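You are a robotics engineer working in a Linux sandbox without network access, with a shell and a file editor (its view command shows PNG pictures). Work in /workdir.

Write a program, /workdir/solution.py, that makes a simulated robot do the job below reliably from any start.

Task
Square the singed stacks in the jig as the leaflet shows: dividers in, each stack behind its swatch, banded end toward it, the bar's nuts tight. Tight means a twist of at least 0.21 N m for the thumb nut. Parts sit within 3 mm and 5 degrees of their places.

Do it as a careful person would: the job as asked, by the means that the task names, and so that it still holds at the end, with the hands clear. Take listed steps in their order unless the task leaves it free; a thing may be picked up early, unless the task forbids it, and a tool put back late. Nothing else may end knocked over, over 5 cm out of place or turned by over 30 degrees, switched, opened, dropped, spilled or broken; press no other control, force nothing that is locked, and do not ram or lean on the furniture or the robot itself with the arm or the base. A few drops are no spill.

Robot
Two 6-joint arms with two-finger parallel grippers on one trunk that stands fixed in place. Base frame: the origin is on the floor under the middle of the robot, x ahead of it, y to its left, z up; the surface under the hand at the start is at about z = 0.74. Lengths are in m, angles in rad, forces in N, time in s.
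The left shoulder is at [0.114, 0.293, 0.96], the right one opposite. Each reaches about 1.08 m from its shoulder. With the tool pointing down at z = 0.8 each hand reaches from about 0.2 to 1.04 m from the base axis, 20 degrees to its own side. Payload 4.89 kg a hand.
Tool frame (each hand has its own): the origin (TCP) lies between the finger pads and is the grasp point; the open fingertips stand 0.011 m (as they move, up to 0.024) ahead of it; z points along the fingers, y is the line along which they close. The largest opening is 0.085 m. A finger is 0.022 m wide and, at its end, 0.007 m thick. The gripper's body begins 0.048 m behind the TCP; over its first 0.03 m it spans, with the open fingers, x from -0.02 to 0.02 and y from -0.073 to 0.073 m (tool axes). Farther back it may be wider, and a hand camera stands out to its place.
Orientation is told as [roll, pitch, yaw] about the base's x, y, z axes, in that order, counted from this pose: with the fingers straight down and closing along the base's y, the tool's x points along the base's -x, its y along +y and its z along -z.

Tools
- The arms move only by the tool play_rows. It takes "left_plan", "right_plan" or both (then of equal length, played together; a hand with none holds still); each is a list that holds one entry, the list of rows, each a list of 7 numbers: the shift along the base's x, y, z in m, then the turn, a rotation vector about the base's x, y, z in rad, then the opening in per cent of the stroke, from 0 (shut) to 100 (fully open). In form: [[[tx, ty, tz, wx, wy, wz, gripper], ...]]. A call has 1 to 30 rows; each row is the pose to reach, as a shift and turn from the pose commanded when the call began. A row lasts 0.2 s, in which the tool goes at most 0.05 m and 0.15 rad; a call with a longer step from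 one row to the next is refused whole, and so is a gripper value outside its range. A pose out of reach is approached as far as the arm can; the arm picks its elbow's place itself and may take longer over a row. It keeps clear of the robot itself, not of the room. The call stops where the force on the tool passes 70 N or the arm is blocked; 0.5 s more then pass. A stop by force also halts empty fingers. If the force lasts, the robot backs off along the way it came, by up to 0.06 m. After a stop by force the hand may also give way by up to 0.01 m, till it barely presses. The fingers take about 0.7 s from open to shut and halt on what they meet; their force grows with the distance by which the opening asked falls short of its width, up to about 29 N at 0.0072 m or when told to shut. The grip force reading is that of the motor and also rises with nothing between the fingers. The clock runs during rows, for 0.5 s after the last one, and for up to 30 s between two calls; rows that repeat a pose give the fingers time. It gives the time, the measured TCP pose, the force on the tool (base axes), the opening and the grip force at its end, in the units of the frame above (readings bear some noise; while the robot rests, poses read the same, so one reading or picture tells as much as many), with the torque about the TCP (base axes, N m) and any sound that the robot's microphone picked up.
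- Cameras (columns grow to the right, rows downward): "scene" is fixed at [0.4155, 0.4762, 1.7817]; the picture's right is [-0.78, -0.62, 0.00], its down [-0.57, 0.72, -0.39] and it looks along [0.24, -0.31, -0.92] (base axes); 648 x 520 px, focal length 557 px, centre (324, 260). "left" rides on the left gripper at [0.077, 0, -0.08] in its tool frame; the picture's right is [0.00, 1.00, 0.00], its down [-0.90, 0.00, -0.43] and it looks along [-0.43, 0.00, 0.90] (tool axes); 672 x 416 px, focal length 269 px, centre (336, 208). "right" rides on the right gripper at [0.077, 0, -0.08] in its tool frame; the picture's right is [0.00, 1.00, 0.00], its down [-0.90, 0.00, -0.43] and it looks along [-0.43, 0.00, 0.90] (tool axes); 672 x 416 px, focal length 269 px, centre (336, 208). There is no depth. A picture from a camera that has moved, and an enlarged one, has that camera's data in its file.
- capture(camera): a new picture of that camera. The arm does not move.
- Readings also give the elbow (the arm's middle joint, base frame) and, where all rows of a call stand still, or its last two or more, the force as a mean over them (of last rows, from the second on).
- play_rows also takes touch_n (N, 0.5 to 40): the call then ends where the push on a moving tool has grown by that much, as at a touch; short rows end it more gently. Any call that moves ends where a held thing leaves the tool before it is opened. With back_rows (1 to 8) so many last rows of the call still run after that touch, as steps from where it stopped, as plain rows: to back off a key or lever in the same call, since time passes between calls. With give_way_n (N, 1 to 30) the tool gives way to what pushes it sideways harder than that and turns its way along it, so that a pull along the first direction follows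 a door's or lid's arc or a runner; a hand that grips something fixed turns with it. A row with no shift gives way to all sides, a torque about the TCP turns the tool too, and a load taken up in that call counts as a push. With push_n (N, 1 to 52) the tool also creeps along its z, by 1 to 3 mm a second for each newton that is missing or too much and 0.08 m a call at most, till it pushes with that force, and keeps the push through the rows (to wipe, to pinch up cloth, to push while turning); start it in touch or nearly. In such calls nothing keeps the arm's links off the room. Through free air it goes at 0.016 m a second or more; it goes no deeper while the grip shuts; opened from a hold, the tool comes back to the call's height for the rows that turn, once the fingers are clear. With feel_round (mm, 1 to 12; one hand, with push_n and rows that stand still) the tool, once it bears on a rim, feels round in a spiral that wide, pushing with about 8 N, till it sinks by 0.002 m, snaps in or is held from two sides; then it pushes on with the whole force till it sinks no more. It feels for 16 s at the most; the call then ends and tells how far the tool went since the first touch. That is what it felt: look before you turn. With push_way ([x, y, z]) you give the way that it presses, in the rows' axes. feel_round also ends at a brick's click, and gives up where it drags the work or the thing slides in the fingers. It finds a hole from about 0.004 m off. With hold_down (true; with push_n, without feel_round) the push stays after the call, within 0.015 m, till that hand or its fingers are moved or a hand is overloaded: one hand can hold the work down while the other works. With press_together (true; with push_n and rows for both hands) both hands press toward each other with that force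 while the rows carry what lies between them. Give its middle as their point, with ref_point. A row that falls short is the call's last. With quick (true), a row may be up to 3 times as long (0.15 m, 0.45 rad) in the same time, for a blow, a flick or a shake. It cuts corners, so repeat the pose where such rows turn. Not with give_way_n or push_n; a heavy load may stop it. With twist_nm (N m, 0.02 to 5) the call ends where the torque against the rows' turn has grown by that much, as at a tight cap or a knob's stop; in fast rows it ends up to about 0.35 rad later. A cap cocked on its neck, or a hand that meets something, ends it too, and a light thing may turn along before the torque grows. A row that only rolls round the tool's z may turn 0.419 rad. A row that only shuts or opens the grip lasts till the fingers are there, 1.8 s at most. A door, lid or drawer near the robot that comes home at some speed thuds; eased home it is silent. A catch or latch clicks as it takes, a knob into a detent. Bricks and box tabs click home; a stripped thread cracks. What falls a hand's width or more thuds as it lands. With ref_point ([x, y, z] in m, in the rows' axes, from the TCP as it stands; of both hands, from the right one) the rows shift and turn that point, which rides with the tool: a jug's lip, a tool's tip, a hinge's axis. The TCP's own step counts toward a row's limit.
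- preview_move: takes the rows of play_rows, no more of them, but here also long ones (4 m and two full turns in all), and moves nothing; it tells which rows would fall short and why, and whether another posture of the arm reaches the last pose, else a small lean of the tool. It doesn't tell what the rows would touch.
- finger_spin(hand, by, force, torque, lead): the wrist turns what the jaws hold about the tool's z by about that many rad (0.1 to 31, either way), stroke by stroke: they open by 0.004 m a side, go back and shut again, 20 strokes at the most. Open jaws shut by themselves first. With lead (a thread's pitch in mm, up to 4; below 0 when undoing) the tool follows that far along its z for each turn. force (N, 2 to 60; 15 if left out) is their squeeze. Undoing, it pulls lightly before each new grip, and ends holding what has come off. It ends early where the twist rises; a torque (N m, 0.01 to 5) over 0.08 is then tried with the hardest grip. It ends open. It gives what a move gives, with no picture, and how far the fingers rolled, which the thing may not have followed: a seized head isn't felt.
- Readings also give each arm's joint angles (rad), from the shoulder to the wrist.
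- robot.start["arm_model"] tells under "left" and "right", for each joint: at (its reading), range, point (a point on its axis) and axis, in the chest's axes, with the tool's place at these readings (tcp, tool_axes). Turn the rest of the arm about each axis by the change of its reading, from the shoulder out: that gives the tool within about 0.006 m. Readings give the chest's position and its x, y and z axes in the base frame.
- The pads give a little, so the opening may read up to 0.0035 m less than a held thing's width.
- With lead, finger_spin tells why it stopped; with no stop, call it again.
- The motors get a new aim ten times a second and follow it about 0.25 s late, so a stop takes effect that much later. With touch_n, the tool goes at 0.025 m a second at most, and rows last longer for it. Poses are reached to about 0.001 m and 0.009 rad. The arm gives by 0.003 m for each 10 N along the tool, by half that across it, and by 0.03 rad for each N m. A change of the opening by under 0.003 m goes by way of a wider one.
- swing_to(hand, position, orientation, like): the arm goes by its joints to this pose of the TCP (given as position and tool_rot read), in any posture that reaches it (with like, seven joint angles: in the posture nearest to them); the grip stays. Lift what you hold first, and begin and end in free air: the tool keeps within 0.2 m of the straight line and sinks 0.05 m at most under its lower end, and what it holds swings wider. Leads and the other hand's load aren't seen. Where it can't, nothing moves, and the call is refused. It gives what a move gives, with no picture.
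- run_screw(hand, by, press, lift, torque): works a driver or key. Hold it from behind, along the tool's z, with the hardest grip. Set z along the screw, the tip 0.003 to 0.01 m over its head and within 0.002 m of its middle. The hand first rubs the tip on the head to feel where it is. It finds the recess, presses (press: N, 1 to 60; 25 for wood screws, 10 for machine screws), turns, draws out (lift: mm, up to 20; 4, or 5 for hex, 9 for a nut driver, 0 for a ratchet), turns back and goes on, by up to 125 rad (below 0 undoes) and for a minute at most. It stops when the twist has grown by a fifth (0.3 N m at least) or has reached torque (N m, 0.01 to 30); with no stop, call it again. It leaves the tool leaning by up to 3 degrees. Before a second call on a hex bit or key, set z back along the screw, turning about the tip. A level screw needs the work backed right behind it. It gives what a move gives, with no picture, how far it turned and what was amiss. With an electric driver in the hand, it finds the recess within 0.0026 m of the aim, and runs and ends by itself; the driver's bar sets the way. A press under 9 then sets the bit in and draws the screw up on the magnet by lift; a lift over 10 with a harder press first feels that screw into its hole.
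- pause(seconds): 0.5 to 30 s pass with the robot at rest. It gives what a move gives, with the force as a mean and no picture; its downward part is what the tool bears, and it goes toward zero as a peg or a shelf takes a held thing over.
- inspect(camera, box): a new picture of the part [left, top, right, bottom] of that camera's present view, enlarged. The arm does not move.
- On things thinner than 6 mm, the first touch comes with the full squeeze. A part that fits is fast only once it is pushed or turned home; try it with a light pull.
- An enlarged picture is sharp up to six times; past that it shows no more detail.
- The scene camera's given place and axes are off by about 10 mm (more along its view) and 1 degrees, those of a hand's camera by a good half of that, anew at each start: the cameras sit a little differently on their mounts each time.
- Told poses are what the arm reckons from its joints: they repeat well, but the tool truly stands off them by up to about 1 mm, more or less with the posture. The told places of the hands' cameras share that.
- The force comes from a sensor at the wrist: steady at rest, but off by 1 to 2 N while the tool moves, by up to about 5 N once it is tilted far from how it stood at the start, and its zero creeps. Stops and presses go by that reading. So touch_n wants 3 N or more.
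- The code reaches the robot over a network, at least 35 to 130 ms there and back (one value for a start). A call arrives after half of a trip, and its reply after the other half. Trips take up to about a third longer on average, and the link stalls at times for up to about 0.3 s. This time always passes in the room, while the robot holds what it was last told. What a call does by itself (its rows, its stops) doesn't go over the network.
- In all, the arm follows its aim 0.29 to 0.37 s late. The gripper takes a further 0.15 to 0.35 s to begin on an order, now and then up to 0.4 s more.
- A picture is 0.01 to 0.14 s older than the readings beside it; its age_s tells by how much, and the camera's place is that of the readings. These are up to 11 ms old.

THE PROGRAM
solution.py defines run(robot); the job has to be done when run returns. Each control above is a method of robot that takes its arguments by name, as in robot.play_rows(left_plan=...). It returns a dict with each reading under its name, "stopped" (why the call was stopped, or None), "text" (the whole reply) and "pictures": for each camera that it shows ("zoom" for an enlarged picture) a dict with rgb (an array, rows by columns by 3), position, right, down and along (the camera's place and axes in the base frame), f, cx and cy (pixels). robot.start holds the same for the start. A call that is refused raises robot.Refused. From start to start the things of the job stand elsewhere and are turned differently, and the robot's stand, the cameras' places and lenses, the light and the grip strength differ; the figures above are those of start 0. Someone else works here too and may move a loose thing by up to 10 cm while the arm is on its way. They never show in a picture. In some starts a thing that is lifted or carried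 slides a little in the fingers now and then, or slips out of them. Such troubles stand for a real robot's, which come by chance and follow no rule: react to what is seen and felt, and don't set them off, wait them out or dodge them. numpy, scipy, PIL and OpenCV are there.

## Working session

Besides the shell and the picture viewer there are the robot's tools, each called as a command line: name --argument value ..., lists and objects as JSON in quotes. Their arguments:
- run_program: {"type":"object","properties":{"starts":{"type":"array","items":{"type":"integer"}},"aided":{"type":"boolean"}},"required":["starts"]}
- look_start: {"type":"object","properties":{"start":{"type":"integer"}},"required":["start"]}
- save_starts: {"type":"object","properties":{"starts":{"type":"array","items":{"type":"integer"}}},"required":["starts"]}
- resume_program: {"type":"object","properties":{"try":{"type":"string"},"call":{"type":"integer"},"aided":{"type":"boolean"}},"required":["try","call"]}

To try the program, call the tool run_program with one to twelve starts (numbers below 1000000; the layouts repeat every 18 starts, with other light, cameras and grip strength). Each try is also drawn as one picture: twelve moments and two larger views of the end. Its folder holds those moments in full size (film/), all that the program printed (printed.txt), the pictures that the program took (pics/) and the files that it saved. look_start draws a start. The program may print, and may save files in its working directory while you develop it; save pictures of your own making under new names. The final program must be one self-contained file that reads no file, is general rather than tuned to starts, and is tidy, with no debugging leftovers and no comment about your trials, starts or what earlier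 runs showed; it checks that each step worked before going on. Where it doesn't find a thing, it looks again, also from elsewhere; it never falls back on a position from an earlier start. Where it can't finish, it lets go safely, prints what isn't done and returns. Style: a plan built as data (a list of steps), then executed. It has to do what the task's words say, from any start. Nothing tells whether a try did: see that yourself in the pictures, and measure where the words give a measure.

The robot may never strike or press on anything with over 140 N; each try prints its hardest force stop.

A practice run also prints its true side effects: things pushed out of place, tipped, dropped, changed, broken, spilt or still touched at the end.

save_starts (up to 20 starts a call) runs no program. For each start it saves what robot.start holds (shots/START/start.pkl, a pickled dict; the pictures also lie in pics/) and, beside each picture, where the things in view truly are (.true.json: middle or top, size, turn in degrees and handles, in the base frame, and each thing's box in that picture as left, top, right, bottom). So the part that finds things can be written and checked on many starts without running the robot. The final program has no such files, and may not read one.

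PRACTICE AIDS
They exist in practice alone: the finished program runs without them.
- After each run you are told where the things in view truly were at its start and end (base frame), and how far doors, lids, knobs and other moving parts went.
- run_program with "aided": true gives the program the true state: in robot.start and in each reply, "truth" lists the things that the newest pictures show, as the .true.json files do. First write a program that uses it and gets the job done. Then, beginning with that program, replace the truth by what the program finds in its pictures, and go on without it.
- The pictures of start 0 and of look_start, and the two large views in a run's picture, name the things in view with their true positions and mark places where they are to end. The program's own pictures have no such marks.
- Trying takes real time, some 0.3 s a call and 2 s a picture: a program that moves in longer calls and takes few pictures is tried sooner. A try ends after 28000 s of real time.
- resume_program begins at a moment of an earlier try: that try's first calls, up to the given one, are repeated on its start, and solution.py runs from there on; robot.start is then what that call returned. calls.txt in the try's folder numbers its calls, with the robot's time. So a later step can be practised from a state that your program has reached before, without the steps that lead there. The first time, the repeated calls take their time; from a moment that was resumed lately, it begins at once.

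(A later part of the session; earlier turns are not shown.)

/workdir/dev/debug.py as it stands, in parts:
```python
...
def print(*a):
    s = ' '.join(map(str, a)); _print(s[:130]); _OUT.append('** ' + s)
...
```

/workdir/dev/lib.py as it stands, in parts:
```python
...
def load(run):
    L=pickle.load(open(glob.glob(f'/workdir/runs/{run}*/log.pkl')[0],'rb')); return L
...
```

```bash
cd /workdir && cat src/20_vision.py
```

```text
# ------------------------------------------------------------------ vision

def without(things, *left_out):
    return [thing for thing in things if thing not in left_out]


def camera_pose(picture):
    axes = np.array([picture["right"], picture["down"], picture["along"]]).T
    return pose(picture["position"], Rotation.from_matrix(axes).as_matrix())


@dataclass
class Camera:
    """The hand camera's told place on the tool, how far it truly is from there, and its idea of grey."""
    mount: np.ndarray
    error: np.ndarray = field(default_factory=pose)
    grey: np.ndarray = field(default_factory=lambda: np.full(3, 120.0))


class View:
    """One picture, with its edges sorted by direction."""

    DIRECTIONS = 12

    def __init__(self, picture, camera, opening):
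        self.camera, self.told, self.earlier = camera, camera_pose(picture), None
        self.focal, self.centre = picture["f"], np.array([picture["cx"], picture["cy"]]) - 0.5
        self.rgb = np.asarray(picture["rgb"], np.uint8)
        self.size = np.array(self.rgb.shape[1::-1])
        self.hand = Solids(finger_pieces(opening + 3 * MM) + [PALM])
        tones = np.log(self.rgb + np.float32(25))
        self.tones = cv2.GaussianBlur(tones, (0, 0), 0.7)
        self.gaps, self.grain = self.edge_gaps(cv2.GaussianBlur(tones, (0, 0), 1.0))
        self.cache = {}

    @classmethod
    def edge_gaps(cls, tones):
        """For each direction, every pixel's distance, in quarter pixels, to the nearest edge that runs that way."""
        dx, dy = (cv2.Sobel(tones, cv2.CV_32F, *order) / 8 for order in ((1, 0), (0, 1)))
        channel = (dx ** 2 + dy ** 2).argmax(2)[..., None]
        dx, dy = (np.take_along_axis(slope, channel, 2)[..., 0] for slope in (dx, dy))
        grain = float(np.percentile(np.hypot(dx, dy), 30))
        level = max(0.012, 2.6 * grain) * 4000
        edges = cv2.Canny(np.int16(dx * 4000), np.int16(dy * 4000), level, 1.6 * level, L2gradient=True) > 0
        runs = np.arctan2(dx, -dy)
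        ways = np.arange(cls.DIRECTIONS) * np.pi / cls.DIRECTIONS
        alike = [edges & (np.cos(2 * (runs - way)) > np.cos(40 * DEG)) for way in ways]
        gaps = [cv2.distanceTransform(np.uint8(~chosen), cv2.DIST_L2, 3) for chosen in alike]
        return np.uint8(np.minimum(gaps, 63) * 4 + 0.5), grain

    @property
    def pose(self):
        return self.told @ self.camera.error

    @property
    def eye(self):
        return self.pose[:3, 3]

    @property
    def tool(self):
        return self.told @ inverse(self.camera.mount)

    def pixels(self, seen):
        """Picture places of points given in the camera's frame."""
        return seen[..., :2] / np.maximum(seen[..., 2:], 0.005) * self.focal + self.centre

    def project(self, points):
        return self.pixels(carry(inverse(self.pose), points))

    def remembered(self, name, make):
        state = self.camera.error.tobytes(), self.camera.grey.tobytes()
        if self.cache.get(name, [None])[0] != state:
            self.cache[name] = state, make()
        return self.cache[name][1]

    def free_pixels(self):
        """The picture without its border and without the fingers."""
        free = np.zeros(self.rgb.shape[:2], np.uint8)
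        free[4:-4, 4:-4] = 1
        for cloud in self.hand.clouds:
            cv2.fillConvexPoly(free, cv2.convexHull(np.int32(self.project(carry(self.tool, cloud)))), 0)
        return free > 0

    def lookup(self, pixels):
        """Rows and columns for picture places, and whether the picture shows them."""
        columns, rows = np.moveaxis(np.clip(pixels + 0.5, 0, self.size - 1).astype(np.intp), -1, 0)
        return rows, columns, self.remembered("free", self.free_pixels)[rows, columns]

    def likeness(self, colour):
        def make():
            return likeness(cv2.blur(np.float32(self.rgb), (3, 3)), self.camera.grey, colour)

        return self.remembered(colour, make)

    def novelty(self):
        """How much each pixel differs from the earlier picture from this place, from 0 to 1."""
        if self.earlier is None:
            return np.float32(0.7)
        change = cv2.GaussianBlur(self.tones - np.log(self.earlier + np.float32(25)), (0, 0), 1.5)
        change = np.abs(change - np.median(change)).max(2)
        return np.clip(cv2.dilate(change, np.ones((5, 5))) / 0.15, 0, 1)

    def depths(self, things):
        """For each pixel, how far along the view the nearest of the things is."""
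        depths = np.full(self.rgb.shape[:2], 9, np.float32)
        for thing in things:
            relative = inverse(self.pose) @ thing.pose
            for cloud, planes in zip(thing.shape.solids.clouds, thing.shape.solids.planes @ inverse(relative)):
                outline = cv2.convexHull(np.int32(self.pixels(carry(relative, cloud)) + 0.5))
                rows, columns = np.nonzero(cv2.fillConvexPoly(np.zeros(depths.shape, np.uint8), outline, 1))
                rays = np.c_[(np.c_[columns, rows] - self.centre) / self.focal, np.ones(len(rows))]
                front = planes[planes[:, 3] > 0]
                entries = (front[:, 3] / np.maximum(-rays @ front[:, :3].T, 1e-6)).max(1, initial=0)
                depths[rows, columns] = np.minimum(depths[rows, columns], entries)
        return depths

    def spot(self, seen, depths=None):
        """Rows and columns for points in the camera's frame, and whether they show in front of the depths."""
        rows, columns, shown = self.lookup(self.pixels(seen))
        return rows, columns, shown if depths is None else shown & (seen[..., 2] < depths[rows, columns] + 8 * MM)

    def edge_misses(self, seen, tangents, depths=None):
        """How far edge points (camera frame) lie from like edges in the picture: in px, in m, and if shown."""
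        rows, columns, shown = self.spot(seen, depths)
        runs = tangents[..., :2] * seen[..., 2:] - seen[..., :2] * tangents[..., 2:]
        way = np.rint(np.arctan2(runs[..., 1], runs[..., 0]) * self.DIRECTIONS / np.pi).astype(np.intp)
        gaps = self.gaps[way % self.DIRECTIONS, rows, columns] * np.float32(0.25)
        return gaps, gaps * seen[..., 2] / self.focal, shown

    def hidden(self, points, things, own=None):
        """Which points the fingers or the things hide. own is the thing whose points they are."""
        hidden = np.zeros(len(points), bool)
        screens = [(thing.shape.solids, thing.pose, -0.5 * MM if thing is own else MM) for thing in things]
        for solids, place, grown in screens + [(self.hand, self.tool, MM)]:
            local = inverse(place)
            hidden[~hidden] = solids.hide(carry(local, points[~hidden]), carry(local, self.eye), grown)
        return hidden

    def visible_edges(self, thing, others):
        """The thing's edge points that nothing hides, and their directions, in its own frame."""
        points, tangents = thing.shape.edges_at(thing.pose)
        pixels = self.project(carry(thing.pose, points))
        keep = np.flatnonzero(((pixels > 3) & (pixels < self.size - 4)).all(1))
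        keep = keep[~self.hidden(carry(thing.pose, points[keep]), [thing, *without(others, thing)], thing)]
        return points[keep], tangents[keep]

    def contrasts(self, place, points, tangents, steps):
        """For edge points: their pixels, their normals, and the picture's contrast at steps (px) along those."""
        pixels = self.project(carry(place, points))
        runs = unit(self.project(carry(place, points + 1e-4 * tangents)) - pixels)
        normals = np.c_[-runs[:, 1], runs[:, 0]]
        grid = (pixels[:, None, None] + steps[:, None, None] * normals[:, None, None]
                + np.arange(-2, 3)[:, None] * runs[:, None, None]).reshape(len(points), -1, 2).astype(np.float32)
        profiles = cv2.remap(self.tones, grid[..., 0], grid[..., 1], cv2.INTER_CUBIC, borderMode=cv2.BORDER_REPLICATE)
        profiles = np.exp(profiles.reshape(len(points), len(steps), 5, 3).mean(2))
        changes = (profiles[:, 2:] - profiles[:, :-2]) / profiles.mean(1, keepdims=True)
        return pixels, normals, np.linalg.norm(changes, axis=2)

    def match_edges(self, place, points, tangents, radius):
        """Finds the picture's edge within radius of each point: the points, their pixels, the normals there."""
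        radii = np.clip(radius * self.focal / carry(inverse(self.pose) @ place, points)[:, 2], 1.5, 14)
        steps = span(np.ceil(radii.max()) + 1.5, 0.5)
        pixels, normals, slopes = self.contrasts(place, points, tangents, steps)
        before, peak, after = slopes[:, :-2], slopes[:, 1:-1], slopes[:, 2:]
        floor = max(0.014, 2 * self.grain)
        merit = ((peak >= before) & (peak > after) & (peak > floor)) * np.sqrt(np.minimum(peak, 0.2))
        merit = merit * np.exp(-(steps[2:-2] / radii[:, None]) ** 2) * (np.abs(steps[2:-2]) <= radii[:, None])
        best = np.arange(len(points)), merit.argmax(1)
        curvature = np.minimum((before - 2 * peak + after)[best], -1e-9)
        offsets = steps[2:-2][best[1]] + 0.25 * (before - after)[best] / curvature
        found = merit[best] > 0
        return points[found], (pixels + offsets[:, None] * normals)[found], normals[found]


def likeness(rgb, grey, colour):
    """How well pixels pass for a named colour, from 0 to 1, going by their tint against grey."""
    red, green, blue = np.moveaxis(np.log((rgb + 6) / (grey + 6)), -1, 0)
    features = red - green, green - blue, (red + green + blue) / 3
    outside = [np.maximum(low - value, value - high) / soft
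               for value, (low, high), soft in zip(features, COLOURS[colour], (0.08, 0.08, 0.2))]
    return np.clip(1 - np.max(outside, 0), 0, 1).astype(np.float32)


# Ranges of log(red / green), log(green / blue) and log brightness.
COLOURS = {
    "red": ((0.55, 2.0), (-0.2, 0.4), (-2.0, 0.5)),
    "blue": ((-1.0, -0.15), (-1.3, -0.3), (-2.0, 0.5)),
    "brown": ((0.3, 0.6), (0.15, 0.6), (-1.8, -0.2)),
    "black": ((-0.15, 0.12), (-0.2, 0.12), (-3.0, -0.75)),
    "grey": ((-0.08, 0.1), (-0.15, 0.08), (-0.5, 0.8)),
    "steel": ((-0.08, 0.1), (-0.15, 0.1), (-0.6, 1.2)),
    "brass": ((-0.05, 0.5), (0.55, 2.5), (-1.5, 1.2)),
    "wooden": ((0.15, 0.4), (0.22, 0.7), (-0.7, 0.7)),
    "green": ((-0.7, -0.15), (0.0, 0.4), (-1.0, 0.5)),
}


def grey_of(views):
    """What grey looks like to a camera: the middle of the pixels with little tint."""
    pixels = np.concatenate([view.rgb[view.free_pixels()][::17] for view in views]).astype(float)
    tint = np.zeros(2)
    for limit in (0.3, 0.15, 0.08):
        tints = np.diff(np.log(pixels + 6), axis=1)
        plain = (np.abs(tints - tint).max(1) < limit) & (pixels.sum(1) > 100)
        tint = np.median(tints[plain], 0)
    return np.median(pixels[plain], 0)


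def edge_rows(view, place, points, pixels, normals):
    """Misses in px, and how they change as the thing (own frame) or the camera (own frame) moves."""
    relative = inverse(view.pose) @ place
    seen = carry(relative, points)
    misses = ((pixels - view.pixels(seen)) * normals).sum(1)
    pull = np.c_[normals, -(normals * seen[:, :2]).sum(1) / seen[:, 2]] * view.focal / seen[:, 2:]
    own = pull @ relative[:3, :3]
    return misses, np.c_[own, np.cross(points, own)], -np.c_[pull, np.cross(seen, pull)]


def solve(misses, slopes, scale, prior_misses, prior_slopes):
    """One robust least-squares step, held by a prior."""
    weights = EDGE_WEIGHT / (1 + (misses / scale) ** 2)
    return np.linalg.solve(slopes.T @ (slopes * weights[:, None]) + prior_slopes.T @ prior_slopes,
                           slopes.T @ (misses * weights) + prior_slopes.T @ prior_misses)


EDGE_WEIGHT = 0.5
SURE = 0.56


def freedom(x, y, z, about_x, about_y, about_z):
    """How far a thing may be from where it is expected, in its own frame: mm, then degrees."""
    return np.array([x * MM, y * MM, z * MM, about_x * DEG, about_y * DEG, about_z * DEG])


STANDING = freedom(20, 20, 1.0, 0.3, 0.3, 10)
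FREE = freedom(20, 20, 10, 6, 6, 10)


def fit(thing, views, others, leeway=STANDING, expected=None, radii=(3, 1.6, 0.9), axes=pose()):
    """Moves the thing's pose onto the edges in the views. Returns the share of its edges that they show.

    The leeway counts from the expected pose, in axes that ride with the thing.
    """
    expected = thing.pose if expected is None else expected
    back = inverse(axes)
    to_axes = np.block([[back[:3, :3], np.cross(back[:3, 3], back[:3, :3].T).T], [np.zeros((3, 3)), back[:3, :3]]])
    for radius in radii:
        visible = [(view, *view.visible_edges(thing, others)) for view in views]
        visible = [entry for entry in visible if len(entry[1]) >= 6]
        if not visible:
            return 0.0
        for _ in range(2):
            matches = [(view, view.match_edges(thing.pose, *edges, radius * MM)) for view, *edges in visible]
            for _ in range(3):
                rows = [edge_rows(view, thing.pose, *match) for view, match in matches]
                misses, slopes, _ = map(np.concatenate, zip(*rows))
                strayed = untwist(inverse(expected @ axes) @ thing.pose @ axes)
                step = solve(misses, slopes, 0.2 + 0.4 * radius, -strayed / leeway, to_axes / leeway[:, None])
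                thing.pose = thing.pose @ twist(step)
    return support(thing, views, others)


def edge_weights(shape, points, tangents):
    """Weights by which the few points on a thing's ends count about as much as the many on its sides."""
    sides = (np.abs(tangents[:, 1]) > 0.5) & (np.abs(points[:, 1]) < 0.85 * shape.high[1])
    return np.where(sides, 1, np.clip(sides.sum() / max((~sides).sum(), 1), 1, 4)).astype(np.float32)


def support(thing, views, others):
    """The share of the thing's visible edges that the pictures show."""
    hits = total = 0
    for view in views:
        points, tangents = view.visible_edges(thing, others)
        relative = inverse(view.pose) @ thing.pose
        in_pixels, in_metres, _ = view.edge_misses(carry(relative, points), tangents @ relative[:3, :3].T)
        weights = edge_weights(thing.shape, points, tangents)
        hits, total = hits + weights @ ((in_pixels < 1.2) | (in_metres < 0.7 * MM)), total + weights.sum()
    return float(hits / max(total, 15))


def crispness(thing, views, others):
    """How strong the pictures' contrast is right on the thing's visible edges, from 0 to 1."""
    strength = total = 0
    for view in views:
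        points, tangents = view.visible_edges(thing, others)
        if len(points):
            slopes = view.contrasts(thing.pose, points, tangents, span(0.5, 0.5))[2][:, 0]
            weights = edge_weights(thing.shape, points, tangents)
            strength, total = strength + weights @ np.sqrt(np.minimum(slopes / 0.25, 1)), total + weights.sum()
    return float(strength / max(total, 15))


def best_fit(thing, views, others, starts, leeway, axes=pose()):
    """Fits the thing from each of several starts and keeps the crispest result. Returns its support."""
    expected, results = thing.pose, []
    for start in [expected, *starts]:
        thing.pose = start
        share = fit(thing, views, others, leeway, expected, (4, 2, 1, 0.6), axes)
        strayed = np.linalg.norm(thing.corners - carry(expected, thing.shape.solids.corners), axis=1).mean()
        results.append((crispness(thing, views, others) - 0.03 * min(strayed / (3 * MM), 1), share, thing.pose))
    _, share, thing.pose = max(results, key=lambda result: result[0])
    return share


def tint(thing, views, others):
    """How well what shows of the thing's top, or of its whole body, has its colour, from 0 to 1."""
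    def share(points, screens):
        marks = []
        for view in views:
            rows, columns, shown = view.lookup(view.project(points))
            shown[shown] = ~view.hidden(points[shown], screens, thing)
            marks.append(view.likeness(thing.colour)[rows[shown], columns[shown]])
        marks = np.concatenate(marks)
        return float(marks.sum() / max(len(marks), 0.3 * len(points)))

    others = without(others, thing)
    return max(share(carry(thing.pose, thing.shape.spots), [thing, *others]),
               share(carry(thing.pose, thing.shape.core[::3]), others))


def certainty(thing, views, others):
    return support(thing, views, others) * tint(thing, views, others)


def in_batches(function, places):
    return np.concatenate([function(places[first:first + 400]) for first in range(0, len(places), 400)])


def rate(thing, places, view, edges, slack):
    """How well each of many poses of a thing agrees with a view's edges and colours, from 0 to 1."""
    def rate_batch(relative):
        _, misses, shown = view.edge_misses(carry_each(relative, points), turn_each(relative, tangents))
        rows, columns, spotted = view.spot(carry_each(relative, spots))
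        hits = (np.clip(1 - misses / slack, 0, 1) * shown) @ weights
        on_edges = hits / np.maximum(shown @ weights, 0.7 * weights.sum())
        in_colour = (view.likeness(thing.colour)[rows, columns] * spotted).sum(1) / np.maximum(spotted.sum(1), 1)
        return on_edges * (0.2 + 0.8 * in_colour)

    points, tangents, spots = (np.float32(values) for values in (*edges, thing.shape.spots))
    weights = edge_weights(thing.shape, points, tangents)
    return in_batches(rate_batch, np.float32(inverse(view.pose) @ places))


def nudges(x=0, y=0, z=0, about_x=0, about_y=0, about_z=0):
    """All poses on a grid of shifts along and turns about the axes."""
    return twists(block(*(np.atleast_1d(values) for values in (x, y, z, about_x, about_y, about_z))))


def snap(thing, views, others, places, slack):
    """Gives the thing the one among nearby poses that its visible edges agree with best."""
    scores = np.zeros(len(places))
    for view in views:
        points, tangents = view.visible_edges(thing, others)
        stride = 1 + len(points) // 120
        if len(points) >= 6:
            scores += len(points) * rate(thing, places, view, (points[::stride], tangents[::stride]), slack)
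    if scores.any():
        thing.pose = places[scores.argmax()]


def level_tries(thing, step, count, heights=0):
    """Poses round a thing's own: shifted on the level, and turned by as much at its ends."""
    angle = 0 if thing.shape is NUT else span(count * step, step) / thing.shape.high[:2].max()
    tries = nudges(span(count * step, step), span(count * step, step), heights, about_z=angle)
    return shift(*thing.pose[:3, 3]) @ tries @ pose(rotation=thing.pose[:3, :3])


def search(shape, colour, views, cells, stances, count):
    """Rough poses of a shape over cells (x, y), in the given stances at any heading; the best come first."""
    def scores_of(tries, stride):
        edges = [values[::stride] for values in shape.outline]
        return np.sort([rate(Thing(shape, colour, None), tries, view, edges, 9 * MM) for view in views], 0)[-2:].mean(0)

    places = []
    for stance in stances:
        crown, votes = np.c_[cells, np.full(len(cells), carry(stance, shape.spots)[:, 2].mean())], []
        for view in views:
            rows, columns, shown = view.lookup(view.project(crown))
            votes.append(cv2.dilate(view.likeness(colour), np.ones((7, 7)))[rows, columns] * shown)
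        spots = np.tile(np.eye(4), (len(cells), 1, 1))
        spots[:, :2, 3] = cells
        spots = spots[np.sort(votes, 0)[-2:].min(0) > 0.5]
        for angle in np.arange(0, shape.period, 6) * DEG:
            tries = spots @ turn(z=angle) @ stance
            if len(tries) > 200:
                tries = tries[np.argsort(-scores_of(tries, len(shape.outline[0]) // 9))[:200]]
            places.append(tries)
    places, found = np.concatenate(places), []
    scores = scores_of(places, 1) if len(places) else np.zeros(1)
    while len(found) < count and scores.max() > 0.15:
        found.append(places[scores.argmax()])
        near = np.linalg.norm(places[:, :3, 3] - found[-1][:3, 3], axis=1) < 20 * MM
        aligned = (places[:, :3, :3] * found[-1][:3, :3]).sum((1, 2)) > 2.85
        scores[near & (aligned | (shape is NUT))] = 0
    return found


def overlaps(thing, others):
    core = carry(thing.pose, thing.shape.core)
    return any((other.shape.solids.distance(carry(inverse(other.pose), core)) < 0).mean() > 0.1
               for other in without(others, thing))


def fit_freely(thing, views, others):
    """Fits a thing at any tilt, and levels it if it then nearly stands. Returns how certain it is there."""
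    if thing.shape.reversible and thing.pose[2, 2] < 0:
        thing.pose = thing.pose @ about(thing.shape.middle, turn(x=np.pi))
    fit(thing, views, others, FREE, axes=shift(*thing.shape.middle))
    tilt = np.cross(thing.pose[:3, 2], UP) * np.sign(thing.pose[2, 2])
    if abs(thing.pose[2, 2]) > np.cos((12 if thing.shape is NUT else 1.7) * DEG):
        thing.pose = about(thing.middle, turn(*tilt)) @ thing.pose
        fit(thing, views, others, STANDING, radii=(0.9,))
    return certainty(thing, views, others)


def fit_resting(thing, views, others, table):
    """Fits a thing at any tilt, and a nut either way up, doubting the way in which it would be sunk into the ground."""
    if thing.shape is not NUT:
        return fit_freely(thing, views, others)
    results = []
    for side in (pose(), about((0, 0, (HUB * MM + NUT.high[2]) / 2), turn(x=np.pi))):
        nut = replace(thing, pose=thing.pose @ side)
        sureness, foot = fit_freely(nut, views, without(others, thing)), nut.corners[:, 2].min() - table
        results.append((sureness - 0.15 * (abs(foot) > 2.5 * MM and foot < BOARD - 2.5 * MM), nut.pose))
    sureness, thing.pose = max(results, key=lambda result: result[0])
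    return sureness


def settle(thing, views, others, reach):
    """Fits a thing that stands within reach of where it is believed. Returns how certain it is there."""
    snap(thing, views, others, level_tries(thing, reach / 3, 3), reach / 1.5)
    snap(thing, views, others, level_tries(thing, reach / 8, 2, span(4 * MM, 4 * MM)), 3 * MM)
    return fit_freely(thing, views, others)


def detect(shape, colour, views, cells, others, stances):
    """Things of this shape and colour as (certainty, thing), the likeliest first."""
    found = []
    for place in search(shape, colour, views, cells, stances, 8):
        for half_turn in range(1 + (shape.period == 360)):
            thing = Thing(shape, colour, about(place[:3, 3], turn(z=half_turn * np.pi)) @ place)
            if not overlaps(thing, others):
                found.append((settle(thing, views, others, 15 * MM), thing))
    return sorted(found, key=lambda entry: -entry[0])


def find_leaflet(views, jig, others):
    """Finds the card that faces the jig by its rim, which is brighter than what lies beyond; None if there is none."""
    def brightness(places, step):
        rim, gains, pairs = np.float32(np.vstack([points + step * inward, points - step * inward])), 0, 0
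        for view, depths, tones in layers:
            rows, columns, shown = view.spot(carry_each(np.float32(inverse(view.pose) @ places), rim), depths)
            inner, outer = np.split(tones[rows, columns], 2, 1)
            shown = np.logical_and(*np.split(shown, 2, 1))
            gains, pairs = gains + (np.clip((inner - outer) / 0.12, -1, 1) * shown).sum(1), pairs + shown.sum(1)
        return gains / (pairs + 2 * len(points))

    points, tangents = LEAFLET.outline
    inward = np.cross(unit(np.cross(tangents[0], tangents[len(points) // 2])), tangents)
    layers = [(view, view.depths(others), view.tones.mean(2)) for view in views]
    places = (shift(*jig.pose[:3, 3]) @ nudges(about_z=np.arange(0, 360, 4) * DEG)[:, None]
              @ nudges(x=span(0.25, 0.02), y=np.arange(0.18, 0.5, 0.02))).reshape(-1, 4, 4)
    for step in (16 * MM, 8 * MM, 4 * MM):
        best = places[np.argsort(-in_batches(lambda batch: brightness(batch, step), places))[:20]]
        near = span(step / 2, step / 4)
        places = (best[:, None] @ nudges(near, near, about_z=span(2 * step, step))).reshape(-1, 4, 4)
    leaflet = Thing(LEAFLET, "white", best[0])
    return leaflet if fit(leaflet, views, others) > SURE else None


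def sight(thing, view, reach):
    """A copy of the thing, put where it seems to be to a camera that may be off by reach, and its support."""
    copy, away = Thing(thing.shape, thing.colour, thing.pose), unit(thing.middle - view.eye)
    for step in (reach / 4, reach / 12):
        tries = level_tries(copy, step, 4)
        snap(copy, [view], [], np.concatenate([shift(*away * depth) @ tries for depth in span(4 * step, 2 * step)]),
             max(2 * step, 3 * MM))
    return copy, fit(copy, [view], [], freedom(20, 20, 20, 1.5, 1.5, 10))


def calibrate(jig, views):
    """Finds the camera's error from views of the jig from many sides. Returns each view's support."""
    camera = views[0].camera
    leeway = np.r_[freedom(50, 50, 5, 0.3, 0.3, 30), freedom(10, 10, 20, 1.5, 1.5, 1.5)]
    for reach in (25 * MM, 10 * MM, 5 * MM):
        sightings = [(view, *sight(jig, view, reach)) for view in views]
        matches = [(view, view.match_edges(copy.pose, *view.visible_edges(copy, []), 0.9 * MM))
                   for view, copy, share in sightings if share > 0.5]
        if len(matches) < 3:
            break
        level = shift(*jig.pose[:2, 3], TABLE_Z) @ turn(z=heading(jig.pose))
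        for scale in (20, 8, 3, 1.5, 1, 1, 1):
            rows = [edge_rows(view, jig.pose, *match) for view, match in matches]
            misses, of_jig, of_camera = map(np.concatenate, zip(*rows))
            strayed = np.r_[untwist(inverse(level) @ jig.pose), untwist(camera.error)]
            step = solve(misses, np.c_[of_jig, of_camera], scale, -strayed / leeway, np.diag(1 / leeway))
            jig.pose, camera.error = jig.pose @ twist(step[:6]), camera.error @ twist(step[6:])
    return np.array([support(jig, [view], []) for view in views])
```

```bash
cd /workdir/dev && python3 -c "
import pickle,numpy as np
R=pickle.load(open('../tmp/r1.pkl','rb'))
np.set_printoptions(precision=2,suppress=True,linewidth=200)
for r in R: print(r[0],r[1][:7].ljust(7),r[2],np.array(r[3:6]),np.array(r[6:9]),np.array(r[9:12]),np.array(r[12:]))
"
```

```text
023_start41 divider 842 [0.81 0.91 1.  ] [-0.    0.74  0.27] [-0.02 -0.03  0.02] [-0.3 -1.   0.3]
023_start41 divider 425 [0.9  0.91 1.  ] [ 0.36 -0.11 -0.03] [-0.05 -0.01 -0.07] [ 0.2  1.6 -1.4]
023_start41 divider 555 [0.84 0.89 1.  ] [-0.59  0.37 -0.15] [-0.15  0.13  0.02] [ 0.1 -1.1 -0.3]
023_start41 stack   529 [0.9 0.9 1. ] [-0.    0.   -0.31] [-0.   -0.05  0.04] [-0.3 -0.   0.7]
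023_start41 stack   503 [0.88 0.89 0.95] [ 0.26 -0.07 -0.04] [ 0.    0.11 -0.01] [-0.8  0.5  1. ]
023_start41 stack   116 [0.87 0.85 0.32] [0.12 0.04 0.02] [0.06 0.02 0.  ] [-0.5  0.4  0.9]
023_start41 stack   209 [0.86 0.85 0.2 ] [-0.1   0.07 -0.03] [ 0.07 -0.03  0.04] [-0.   0.1  0.4]
023_start41 bar     61 [0.98 0.95 0.63] [ 0.03 -0.1   0.02] [-0.    0.    0.01] [-0.3  1.2 -0.9]
023_start41 nut     173 [0.88 0.9  0.39] [-0.17  0.2  -0.45] [ 0.04 -0.02 -0.03] [-0.  -0.5  0.1]
023_start41 nut     185 [0.84 0.87 0.63] [-0.5  -0.11 -0.13] [-0.01  0.14 -0.04] [-0.2  0.1  0.4]
023_start42 divider 480 [0.86 0.84 1.  ] [-0.12 -0.3  -0.57] [ 0.05 -0.14  0.01] [0.1 0.2 0.8]
023_start42 divider 451 [0.85 0.89 1.  ] [-0.3  -0.28  0.03] [ 0.1   0.31 -0.03] [-0.1 -0.7  1.2]
023_start42 divider 553 [0.87 0.87 1.  ] [ 0.37  0.11 -0.07] [-0.19 -0.05 -0.07] [0.  0.7 1.5]
023_start42 stack   508 [0.84 0.85 1.  ] [-0.28  0.14 -0.39] [ 0.01 -0.07  0.05] [ 1.2 -0.   1.2]
023_start42 stack   482 [0.78 0.83 0.95] [ 0.24  0.25 -0.43] [0.26 0.16 0.16] [-1.5  0.7 -0. ]
023_start42 stack   356 [0.71 0.68 0.32] [ 0.47 -0.11 -0.04] [-0.   -0.06 -0.31] [ 1.   1.2 -0. ]
023_start42 stack   177 [0.82 0.84 0.  ] [0.08 0.29 0.58] [ 0.2  -0.07 -0.02] [-0.1 -0.8  2.1]
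023_start42 bar     150 [0.95 0.97 0.63] [ 0.11 -0.19 -0.74] [ 0.01 -0.34  0.01] [-0.8  0.8  1.2]
023_start42 nut     197 [0.75 0.85 0.78] [ 0.72 -1.    0.33] [-0.14 -0.04  0.1 ] [-0.4  0.9  1.1]
023_start42 nut     180 [0.8  0.87 0.59] [ 0.37 -0.32 -0.2 ] [-0.04  0.11 -0.01] [-0.7  0.3  0.7]
023_start43 divider 429 [0.76 0.87 1.  ] [ 0.36 -0.43  0.15] [ 0.08 -0.05 -0.03] [-0.5 -0.4  0.8]
023_start43 divider 550 [0.82 0.82 1.  ] [-0.27  0.12 -0.38] [ 0.06  0.11 -0.  ] [ 0.5  0.8 -0.7]
023_start43 divider 565 [0.87 0.88 1.  ] [ 0.1  -0.09  0.22] [-0.09  0.02  0.02] [ 0.4 -0.8 -1.1]
023_start43 stack   528 [0.85 0.91 1.  ] [-0.58  0.23  0.01] [ 0.02 -0.06 -0.04] [-0.  -0.4  0.6]
023_start43 stack   522 [0.89 0.89 0.95] [0.14 0.07 0.02] [-0.04  0.   -0.05] [-0.5  0.4  1. ]
023_start43 stack   137 [0.87 0.89 0.48] [ 0.21  0.08 -0.2 ] [0.1  0.07 0.05] [-1.1 -0.5  0.8]
023_start43 stack   222 [0.83 0.85 0.2 ] [0.06 0.18 0.15] [-0.09 -0.05  0.01] [ 0.4 -0.2  0.4]
023_start43 bar     126 [0.79 0.81 0.95] [ 0.14 -0.08 -0.31] [0.01 0.03 0.01] [-0.5 -0.7 -1.2]
023_start43 nut     175 [0.82 0.82 0.79] [ 0.45 -0.34 -0.53] [ 0.02 -0.22 -0.03] [ 0.  -0.2  0.7]
023_start43 nut     198 [0.85 0.86 0.59] [ 0.01 -0.07 -0.45] [-0.06  0.04  0.02] [ 0.4 -0.3  0.6]
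023_start44 divider 472 [0.62 0.89 1.  ] [0.71 1.   0.19] [ 0.25 -0.28 -0.03] [-0.8  1.4 -3.7]
023_start44 divider 407 [0.86 0.87 1.  ] [ 0.46  0.75 -0.68] [0.1  0.   0.03] [-0.1  1.1 -2.1]
023_start44 divider 610 [0.73 0.88 1.  ] [-0.27 -0.35  0.72] [-0.16  0.13  0.12] [ 0.5 -0.2 -0.6]
023_start44 stack   551 [0.88 0.93 1.  ] [-0.14  0.41 -0.24] [-0.01 -0.05  0.01] [-1.  -0.5  0.8]
023_start44 stack   341 [0.86 0.88 0.63] [ 0.04 -0.25 -0.1 ] [0.09 0.04 0.03] [-1.   1.   1.1]
023_start44 stack   123 [0.65 0.93 0.48] [-0.54 -1.12 -0.23] [ 0.17  0.01 -0.05] [2.1 1.5 1.1]
023_start44 stack   211 [0.56 0.81 0.2 ] [0.29 0.83 0.53] [-0.15  0.04  0.03] [-0.7 -0.7  0.9]
023_start44 bar     63 [0.92 0.92 0.48] [0.62 0.01 0.03] [ 0.03 -0.01  0.04] [-0.7  1.  -0.4]
023_start44 nut     188 [0.86 0.87 0.75] [-0.16 -0.24 -0.02] [0.   0.16 0.08] [0.1 0.4 0.5]
023_start44 nut     200 [0.85 0.86 0.59] [-0.43  0.27 -0.16] [ 0.11 -0.1  -0.05] [-0.1  0.3  1.2]
023_start45 divider 336 [0.7  0.91 1.  ] [0.01 0.35 1.09] [0.03 0.05 0.04] [1.1 5.3 0.3]
023_start45 divider 504 [0.84 0.94 1.  ] [-0.35 -0.04  0.76] [-0.1   0.13  0.03] [1.6 2.6 0.4]
023_start45 divider 389 [0.5  0.96 1.  ] [0.64 1.4  0.17] [ 0.29 -0.03  0.  ] [-1.3 -1.  -1.2]
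023_start45 divider 464 [0.88 0.88 1.  ] [ 0.15  0.31 -0.25] [-0.06 -0.12  0.01] [ 0.1  1.3 -0.5]
023_start45 divider 374 [0.93 0.97 1.  ] [-0.1   0.24  0.03] [ 0.04 -0.    0.04] [-0.5 -0.6 -0.3]
023_start45 stack   483 [0.69 0.94 1.  ] [0.57 1.   0.29] [-0.29 -0.   -0.05] [-1.2 -0.7  1. ]
023_start45 stack   253 [0.91 0.95 0.79] [ 0.03 -0.19  0.12] [-0.    0.1   0.02] [-0.9  0.3  1.2]
023_start45 stack   129 [0.6  0.94 0.48] [-0.39 -1.2   0.35] [ 0.09 -0.15 -0.03] [-0.2  1.2  0.8]
023_start45 stack   122 [0.42 0.84 0.2 ] [0.48 1.18 0.25] [-0.19  0.06  0.03] [-0.2 -1.3  1. ]
023_start45 bar     53 [0.92 0.96 0.32] [ 0.58 -0.43  0.3 ] [ 0.03 -0.04  0.09] [-0.2  0.1 -0.1]
023_start45 nut     175 [0.82 0.89 0.66] [-0.53 -0.55  0.01] [-0.01 -0.06 -0.04] [-1.5 -2.1  2.9]
023_start45 nut     117 [0.72 0.91 0.48] [-0.11 -0.97 -0.6 ] [ 0.02 -0.03 -0.04] [-0.2 -0.2  0.5]
023_start46 divider 431 [0.79 0.79 1.  ] [ 0.16 -0.11 -0.03] [ 0.12 -0.   -0.  ] [-0.4 -2.2  0.6]
023_start46 divider 381 [0.81 0.87 1.  ] [0.29 0.25 0.34] [ 0.1  -0.04 -0.03] [ 0.7 -0.1  0. ]
023_start46 divider 319 [0.86 0.89 0.95] [-0.06 -0.53 -0.05] [-0.02 -0.05 -0.07] [-0.5  0.2  0.9]
023_start46 stack   503 [0.85 0.86 1.  ] [ 0.01 -0.06 -0.13] [-0.06  0.06 -0.04] [-1.1 -0.6  0.9]
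023_start46 stack   280 [0.85 0.92 0.95] [ 0.56  0.13 -0.36] [0.15 0.06 0.06] [-1.7  0.5  0.9]
023_start46 stack   123 [0.9  0.93 0.48] [-0.08 -0.12 -0.05] [-0.06 -0.03 -0.02] [-0.9  4.2  7.2]
023_start46 stack   178 [0.67 0.87 0.79] [-0.18  0.36  0.78] [ 0.02 -0.14  0.06] [-0.6 -0.4  1.3]
018_start19 divider 795 [0.89 0.9  1.  ] [-0.19  0.14  0.43] [0.06 0.01 0.03] [ 0.3 -0.6 -0.1]
018_start19 divider 480 [0.93 0.92 1.  ] [-0.09 -0.21  0.27] [0.03 0.06 0.02] [ 0.1  0.9 -0.1]
018_start19 divider 662 [0.8  0.83 1.  ] [ 0.04 -0.13  0.31] [ 0.02 -0.01  0.04] [ 0.6 -0.1  0.9]
018_start19 stack   559 [0.86 0.87 1.  ] [-0.37  0.27 -0.12] [ 0.02 -0.08 -0.01] [-0.5 -0.7  1. ]
018_start19 stack   424 [0.91 0.9  0.79] [ 0.28  0.22 -0.59] [ 0.02 -0.07 -0.11] [-1.5  0.5  0.5]
018_start19 stack   144 [0.68 0.8  0.39] [ 0.06 -0.76  0.49] [-0.01  0.07 -0.09] [0.1 0.6 0.7]
018_start19 stack   238 [0.83 0.82 0.2 ] [ 0.02  0.3  -0.15] [-0.04 -0.01  0.01] [ 0.  -0.7  1.3]
018_start19 bar     187 [0.89 0.91 0.98] [-0.54  0.02  0.4 ] [0.01 0.05 0.04] [ 0.5 -0.2  0.3]
018_start19 nut     178 [0.8  0.78 0.46] [ 0.24 -0.48 -0.11] [-0.02 -0.04  0.03] [-0.2  0.6  0.7]
018_start19 nut     187 [0.87 0.89 0.79] [-0.88 -0.07  0.2 ] [ 0.03  0.08 -0.03] [-1.5  1.4  2.3]
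018_start30 divider 410 [0.67 0.83 1.  ] [-0.31 -0.27  0.89] [0.   0.03 0.03] [0.  0.  0.2]
018_start30 divider 410 [0.54 0.88 1.  ] [ 0.92  0.77 -0.3 ] [ 0.36 -0.05 -0.01] [ 0.2 -0.3 -0. ]
018_start30 divider 574 [0.61 0.81 0.95] [-0.83 -0.67  0.28] [-0.42  0.11  0.08] [0.  1.1 0.7]
018_start30 stack   506 [0.86 0.86 1.  ] [-0.08  0.3  -0.19] [ 0.01 -0.04  0.02] [ 0.1 -1.1  1.3]
018_start30 stack   282 [0.83 0.94 0.95] [-0.67 -0.97  0.17] [ 0.37 -0.1   0.01] [0.8 1.2 0.7]
018_start30 stack   138 [0.91 0.94 0.48] [ 0.18 -0.29  0.14] [-0.01 -0.01 -0.02] [-0.2  2.5  3.5]
018_start30 stack   185 [0.81 0.85 0.2 ] [0.54 0.26 0.46] [-0.04  0.07 -0.04] [-1.2  0.3  1.4]
018_start30 bar     140 [0.71 0.85 0.98] [0.76 0.57 0.6 ] [ 0.01  0.1  -0.02] [-0.7 -0.7  0.3]
018_start30 nut     202 [0.86 0.89 0.39] [ 0.04 -0.14 -1.06] [-0.   -0.16  0.02] [-1.   0.2  1.5]
018_start30 nut     181 [0.87 0.97 0.79] [-0.64 -0.01  0.72] [-0.04 -0.14 -0.01] [-1.   0.3  0.8]
018_start31 divider 549 [0.9  0.92 1.  ] [-0.09 -0.2   0.13] [ 0.05 -0.04 -0.01] [ 0.3 -0.7  0.1]
018_start31 divider 399 [0.86 0.86 1.  ] [-0.06  0.19 -0.3 ] [0.   0.06 0.02] [-0.3  1.8 -2.9]
018_start31 divider 601 [0.82 0.85 0.95] [-0.19 -0.15  0.17] [0.01 0.02 0.02] [ 0.1 -1.1 -0.5]
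018_start31 stack   556 [0.92 0.92 1.  ] [ 0.03  0.12 -0.03] [-0.02 -0.07  0.  ] [-0.8 -0.2  0.9]
018_start31 stack   535 [0.88 0.89 0.95] [ 0.12 -0.12 -0.12] [0.02 0.16 0.03] [1.4 0.1 1.5]
018_start31 stack   147 [0.9  0.9  0.48] [-0.03 -0.28 -0.1 ] [0.09 0.05 0.01] [ 0.1 -0.1  1.3]
018_start31 stack   235 [0.86 0.88 0.2 ] [ 0.32  0.05 -0.09] [-0.04 -0.    0.  ] [-0.7 -0.   0.5]
018_start31 bar     188 [0.83 0.84 0.98] [ 0.31 -0.01  0.1 ] [0.01 0.09 0.04] [-0.7  0.7 -0.9]
018_start31 nut     222 [0.94 0.93 0.39] [ 0.33 -0.28 -0.81] [-0.09 -0.1  -0.03] [-0.6  0.2  1.3]
018_start31 nut     186 [0.82 0.84 0.63] [-0.47 -0.54 -0.32] [0.04 0.26 0.02] [-0.3  0.1  0.4]
```

```bash
cd /workdir && cat src/00_head.py | sed -n 1,40p && sed -n 100,260p src/10_shapes.py
```

```text
"""Squares the singed stacks in the jig: dividers, stacks, clamp bar, thumb nuts.

The left arm does the work. Things are found by matching their shapes to the
edges and colours in its camera's pictures. Poses are 4 x 4 matrices in the
base frame; lengths are in m and angles in rad unless a name says otherwise.
"""
import contextlib
import functools
import itertools
from dataclasses import dataclass, field, replace

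import cv2
import numpy as np
from scipy.ndimage import maximum_filter1d
from scipy.spatial import ConvexHull, QhullError
from scipy.spatial.transform import Rotation

MM = 0.001
DEG = np.pi / 180
TABLE_Z = 0.74
BOARD, GUIDES = 8.5 * MM, 20.5 * MM
UP = np.array([0.0, 0.0, 1.0])


class Setback(Exception):
    """An attempt went wrong in a way that a fresh look and a new attempt may mend."""


class GiveUp(Exception):
    """The job cannot be carried on."""


# ---------------------------------------------------------------- geometry

def pose(position=(0, 0, 0), rotation=None):
    matrix = np.eye(4)
    matrix[:3, 3] = position
    if rotation is not None:
        matrix[:3, :3] = rotation
    return matrix
        return self.edges if place[2, 2] > 0.9 else self.upended_edges if place[2, 2] < -0.9 else self.all_edges


PITCH, SLOT, FLOOR, WALL, SHOULDER, STUD_TIP = 52.45, 16.95, 12.4, 55.4, 120.0, 150.0
BAYS = [-1.5 * PITCH, -0.5 * PITCH, 0.5 * PITCH, 1.5 * PITCH]
SLOTS = [-PITCH, 0.0, PITCH]
STUDS = [(-123.0, -4.0), (123.0, -4.0)]
HUB = 5.5


def jig_shape():
    """x runs from stud to stud, the swatches are on the -y wall, z = 0 is the table."""
    base, brim = ((-136.8, 136.8), (-103, 103)), WALL - 2
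    clouds = [block(*base, (0, FLOOR))]
    top = [edge for edge in frame(*base, FLOOR) if edge[0][0] == edge[1][0]]
    other = [edge for edge in frame(*base, FLOOR) if edge not in top]
    spots = [(x, y, FLOOR) for x in (-50, 0, 50) for y in (-40, 0, 40)]
    for side in (-1, 1):
        clouds.append(block((side * 96.4, side * 108.4), (-103, 103), (FLOOR, brim)))
        top += [((side * 96.4, -90, brim), (side * 96.4, 90, brim)),
                ((side * 106.4, -100, WALL), (side * 106.4, 100, WALL))]
        spots += [(side * 102, y, WALL) for y in (-80, -40, 40, 80)]
        for bay in BAYS:
            xs, ys = (bay - (PITCH - SLOT) / 2, bay + (PITCH - SLOT) / 2), (side * 91, side * 103)
            clouds.append(block(xs, ys, (FLOOR, brim)))
            other += uprights([x for x in xs if abs(x) < 90], ys, (FLOOR, brim))
            if side > 0:
                top += [edge for edge in frame(xs, ys, brim) if abs(edge[0][0] + edge[1][0]) < 180]
                spots.append((bay, 97, WALL))
    for bay in BAYS:
        top += frame((bay - 14.05, bay + 14.05), (-101, -93), WALL + 0.2)
        other += loop([(bay + x, -103.8, z) for x, z in ((-14, 21.4), (14, 21.4), (14, 51.1), (-14, 51.1))])
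    for x, y in STUDS:
        clouds += [post(x, y, (FLOOR, SHOULDER), 7.8), post(x, y, (SHOULDER, STUD_TIP - 1), 4)]
        top += loop(ring(x, y, SHOULDER, 8, 8))
        other += loop(ring(x, y, STUD_TIP, 3, 8))
    return Shape("jig", clouds, spots, top, other)


def divider_shape():
    """x is the thickness, y the length, z = 0 the foot."""
    xs, ys = (-8, 8), (-103, 103)
    return Shape("divider", [block(xs, ys, (0, 69.8))], [(0, y, 69.8) for y in range(-96, 97, 16)], frame(xs, ys, 69.8),
                 frame(xs, ys, 0) + uprights(xs, ys, (0, 69.8)), step=2.5, period=180)


STACK_SIDE = [(-83.2, 0), (-88.9, 83.8), (-60.5, 89.7), (-32.6, 103.5), (-2.9, 105.7), (55.9, 75.8), (87.9, 29.9),
              (88.9, 15.9), (61.1, 0), (30.7, 19.6), (2.0, 21.8), (-26.8, 18.8), (-55.2, 11.8)]


def stack_shape():
    """x is the thickness, y the length with the band toward -y, z = 0 the feet."""
    half = 16.05
    pieces = [(0, 1, 2, 12), (12, 2, 3, 11), (11, 3, 4, 10), (10, 4, 5, 9), (9, 5, 6, 7, 8)]
    clouds = [np.array([(x, *STACK_SIDE[i]) for x in (-half, half) for i in piece]) for piece in pieces]
    top, other = [], []
    for x in (-half, half):
        corners = [(x, *corner) for corner in STACK_SIDE]
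        top += chain(corners[1:7])
        other += chain(corners[6:] + corners[:2])
    across = [((-half, *corner), (half, *corner)) for corner in STACK_SIDE]
    spots = along(chain([(0, *corner) for corner in STACK_SIDE[3:7]]) + [((0, -85, 84), (0, -62, 89))], 10)[0]
    return Shape("stack", clouds, spots / MM, top + [across[1], across[6]], other + [across[i] for i in (0, 5, 7)],
                 [across[8]], step=2.5)


def bar_shape():
    """x is the width, y the length, z = 0 the underside."""
    def face(z):
        sides = [((x, -131, z), (x, 131, z)) for x in (-13.95, 13.95)]
        ends = [((-9, y, z), (9, y, z)) for y in (-136.85, 136.85)]
        return sides + ends + loop(ring(0, -123, z, 5.1, 12)) + loop(ring(0, 123, z, 5.1, 12))

    return Shape("bar", [block((-14, 14), (-137, 137), (0, 14))], [(0, y, 14) for y in range(-110, 111, 20)],
                 face(14), [], face(0), period=180)


def nut_shape():
    """A knurled disc on top of a short hub; z = 0 is the hub's face."""
    def circles(*levels):
        return [edge for z, radius in levels for edge in loop(ring(0, 0, z, radius, round(1.5 * radius) + 3))]

    return Shape("nut", [post(0, 0, (HUB, 16.5), 14.5), post(0, 0, (0, HUB), 8.5)], ring(0, 0, 16.5, 9, 8),
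                 circles((16.5, 14), (16.5, 4.3)), [], circles((HUB, 14), (0, 4.3)), circles((0, 8.5)),
                 step=2.0, period=1)


def leaflet_shape():
    """A card that leans back from its foot at -y."""
    def on_face(x, part):
        return x, -96.5 + 149.5 * part, 4.5 + 263.5 * part

    face = [on_face(-210, 0), on_face(210, 0), on_face(210, 1), on_face(-210, 1)]
    return Shape("leaflet", [np.array(face + [(-210, 96.5, 0), (210, 96.5, 0)])], [on_face(0, 0.3)],
                 chain([on_face(-210, 0.6), *face[:2], on_face(210, 0.6)]),
                 chain([on_face(210, 0.6), *face[2:], on_face(-210, 0.6)]), step=6)


def snag_shape():
    """Whatever a fingertip has met: a block just ahead of it."""
    xs, ys = (-11, 11), (-4, 4)
    return Shape("snag", [block(xs, ys, (0, 5))], [(0, 0, 0)], frame(xs, ys, 0), [])


JIG, DIVIDER, STACK, BAR, NUT = jig_shape(), divider_shape(), stack_shape(), bar_shape(), nut_shape()
LEAFLET, SNAG = leaflet_shape(), snag_shape()


def finger_reach(opening):
    """How far the fingertips stand ahead of the TCP at this opening."""
    return np.interp(opening, [0, 0.018, 0.035, 0.051, 0.07, 0.085], [24, 23.7, 22.8, 20.7, 16.2, 10.8]) * MM


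def finger_pieces(opening):
    """Pads, finger backs and links in the tool's frame, in mm."""
    inner, tip = opening / MM / 2, finger_reach(opening) / MM
    elbow = np.interp(opening, [0.018, 0.085], [-69, -89])
    pad = [(inner, tip), (inner + 8, tip), (inner, tip - 38), (inner + 8, tip - 38)]
    back = [(inner + 8, tip - 6), (inner + 14.5, tip - 6), (inner + 8, tip - 42), (inner + 14.5, tip - 42)]
    link = [(inner + 2, tip - 38), (inner + 14.5, tip - 39), (inner + 31, tip - 45), (inner + 33, tip - 52),
            (68, elbow), (62, elbow - 7), (20, -85), (inner + 1, tip - 48)]
    return [np.array([(x, side * y, z) for x in (-half, half) for y, z in outline])
            for side in (-1, 1) for half, outline in ((11, pad), (7.5, back), (14, link))]


PALM = block((-19, 19), (-32, 32), (-85, -49))
HAND_BODY = skin([PALM, post(0, 0, (-85, -150), 39), post(0, 0, (-150, -220), 47),
                  block((30, 97), (-24, 24), (-120, -100)), block((60, 97), (-24, 24), (-120, -76)),
                  block((-58, -30), (-20, 20), (-123, -84))], 7)
JOINT_BALL = skin([np.vstack([ring(0, 0, -60 * np.sin(angle), 60 * np.cos(angle)) for angle in (0, 0.5, 1, 1.45)])], 20)


@functools.lru_cache
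def hand_points(*openings_mm):
    """Points on the hand, in the tool's frame, with the fingers at each of these openings."""
    return np.vstack([skin(finger_pieces(opening * MM), 4) for opening in openings_mm] + [HAND_BODY])


@dataclass(eq=False)
class Thing:
    shape: Shape
    colour: str
    pose: np.ndarray
    seat: np.ndarray = None

    def __str__(self):
        return f"{self.colour} {self.shape.name}"

    @property
    def middle(self):
        return carry(self.pose, self.shape.middle)

    @property
    def corners(self):
        return carry(self.pose, self.shape.solids.corners)

    def distance_from(self, place):
        """How far its farthest corner is from where it would be at another pose."""
        return np.linalg.norm(self.corners - carry(place, self.shape.solids.corners), axis=1).max()
```

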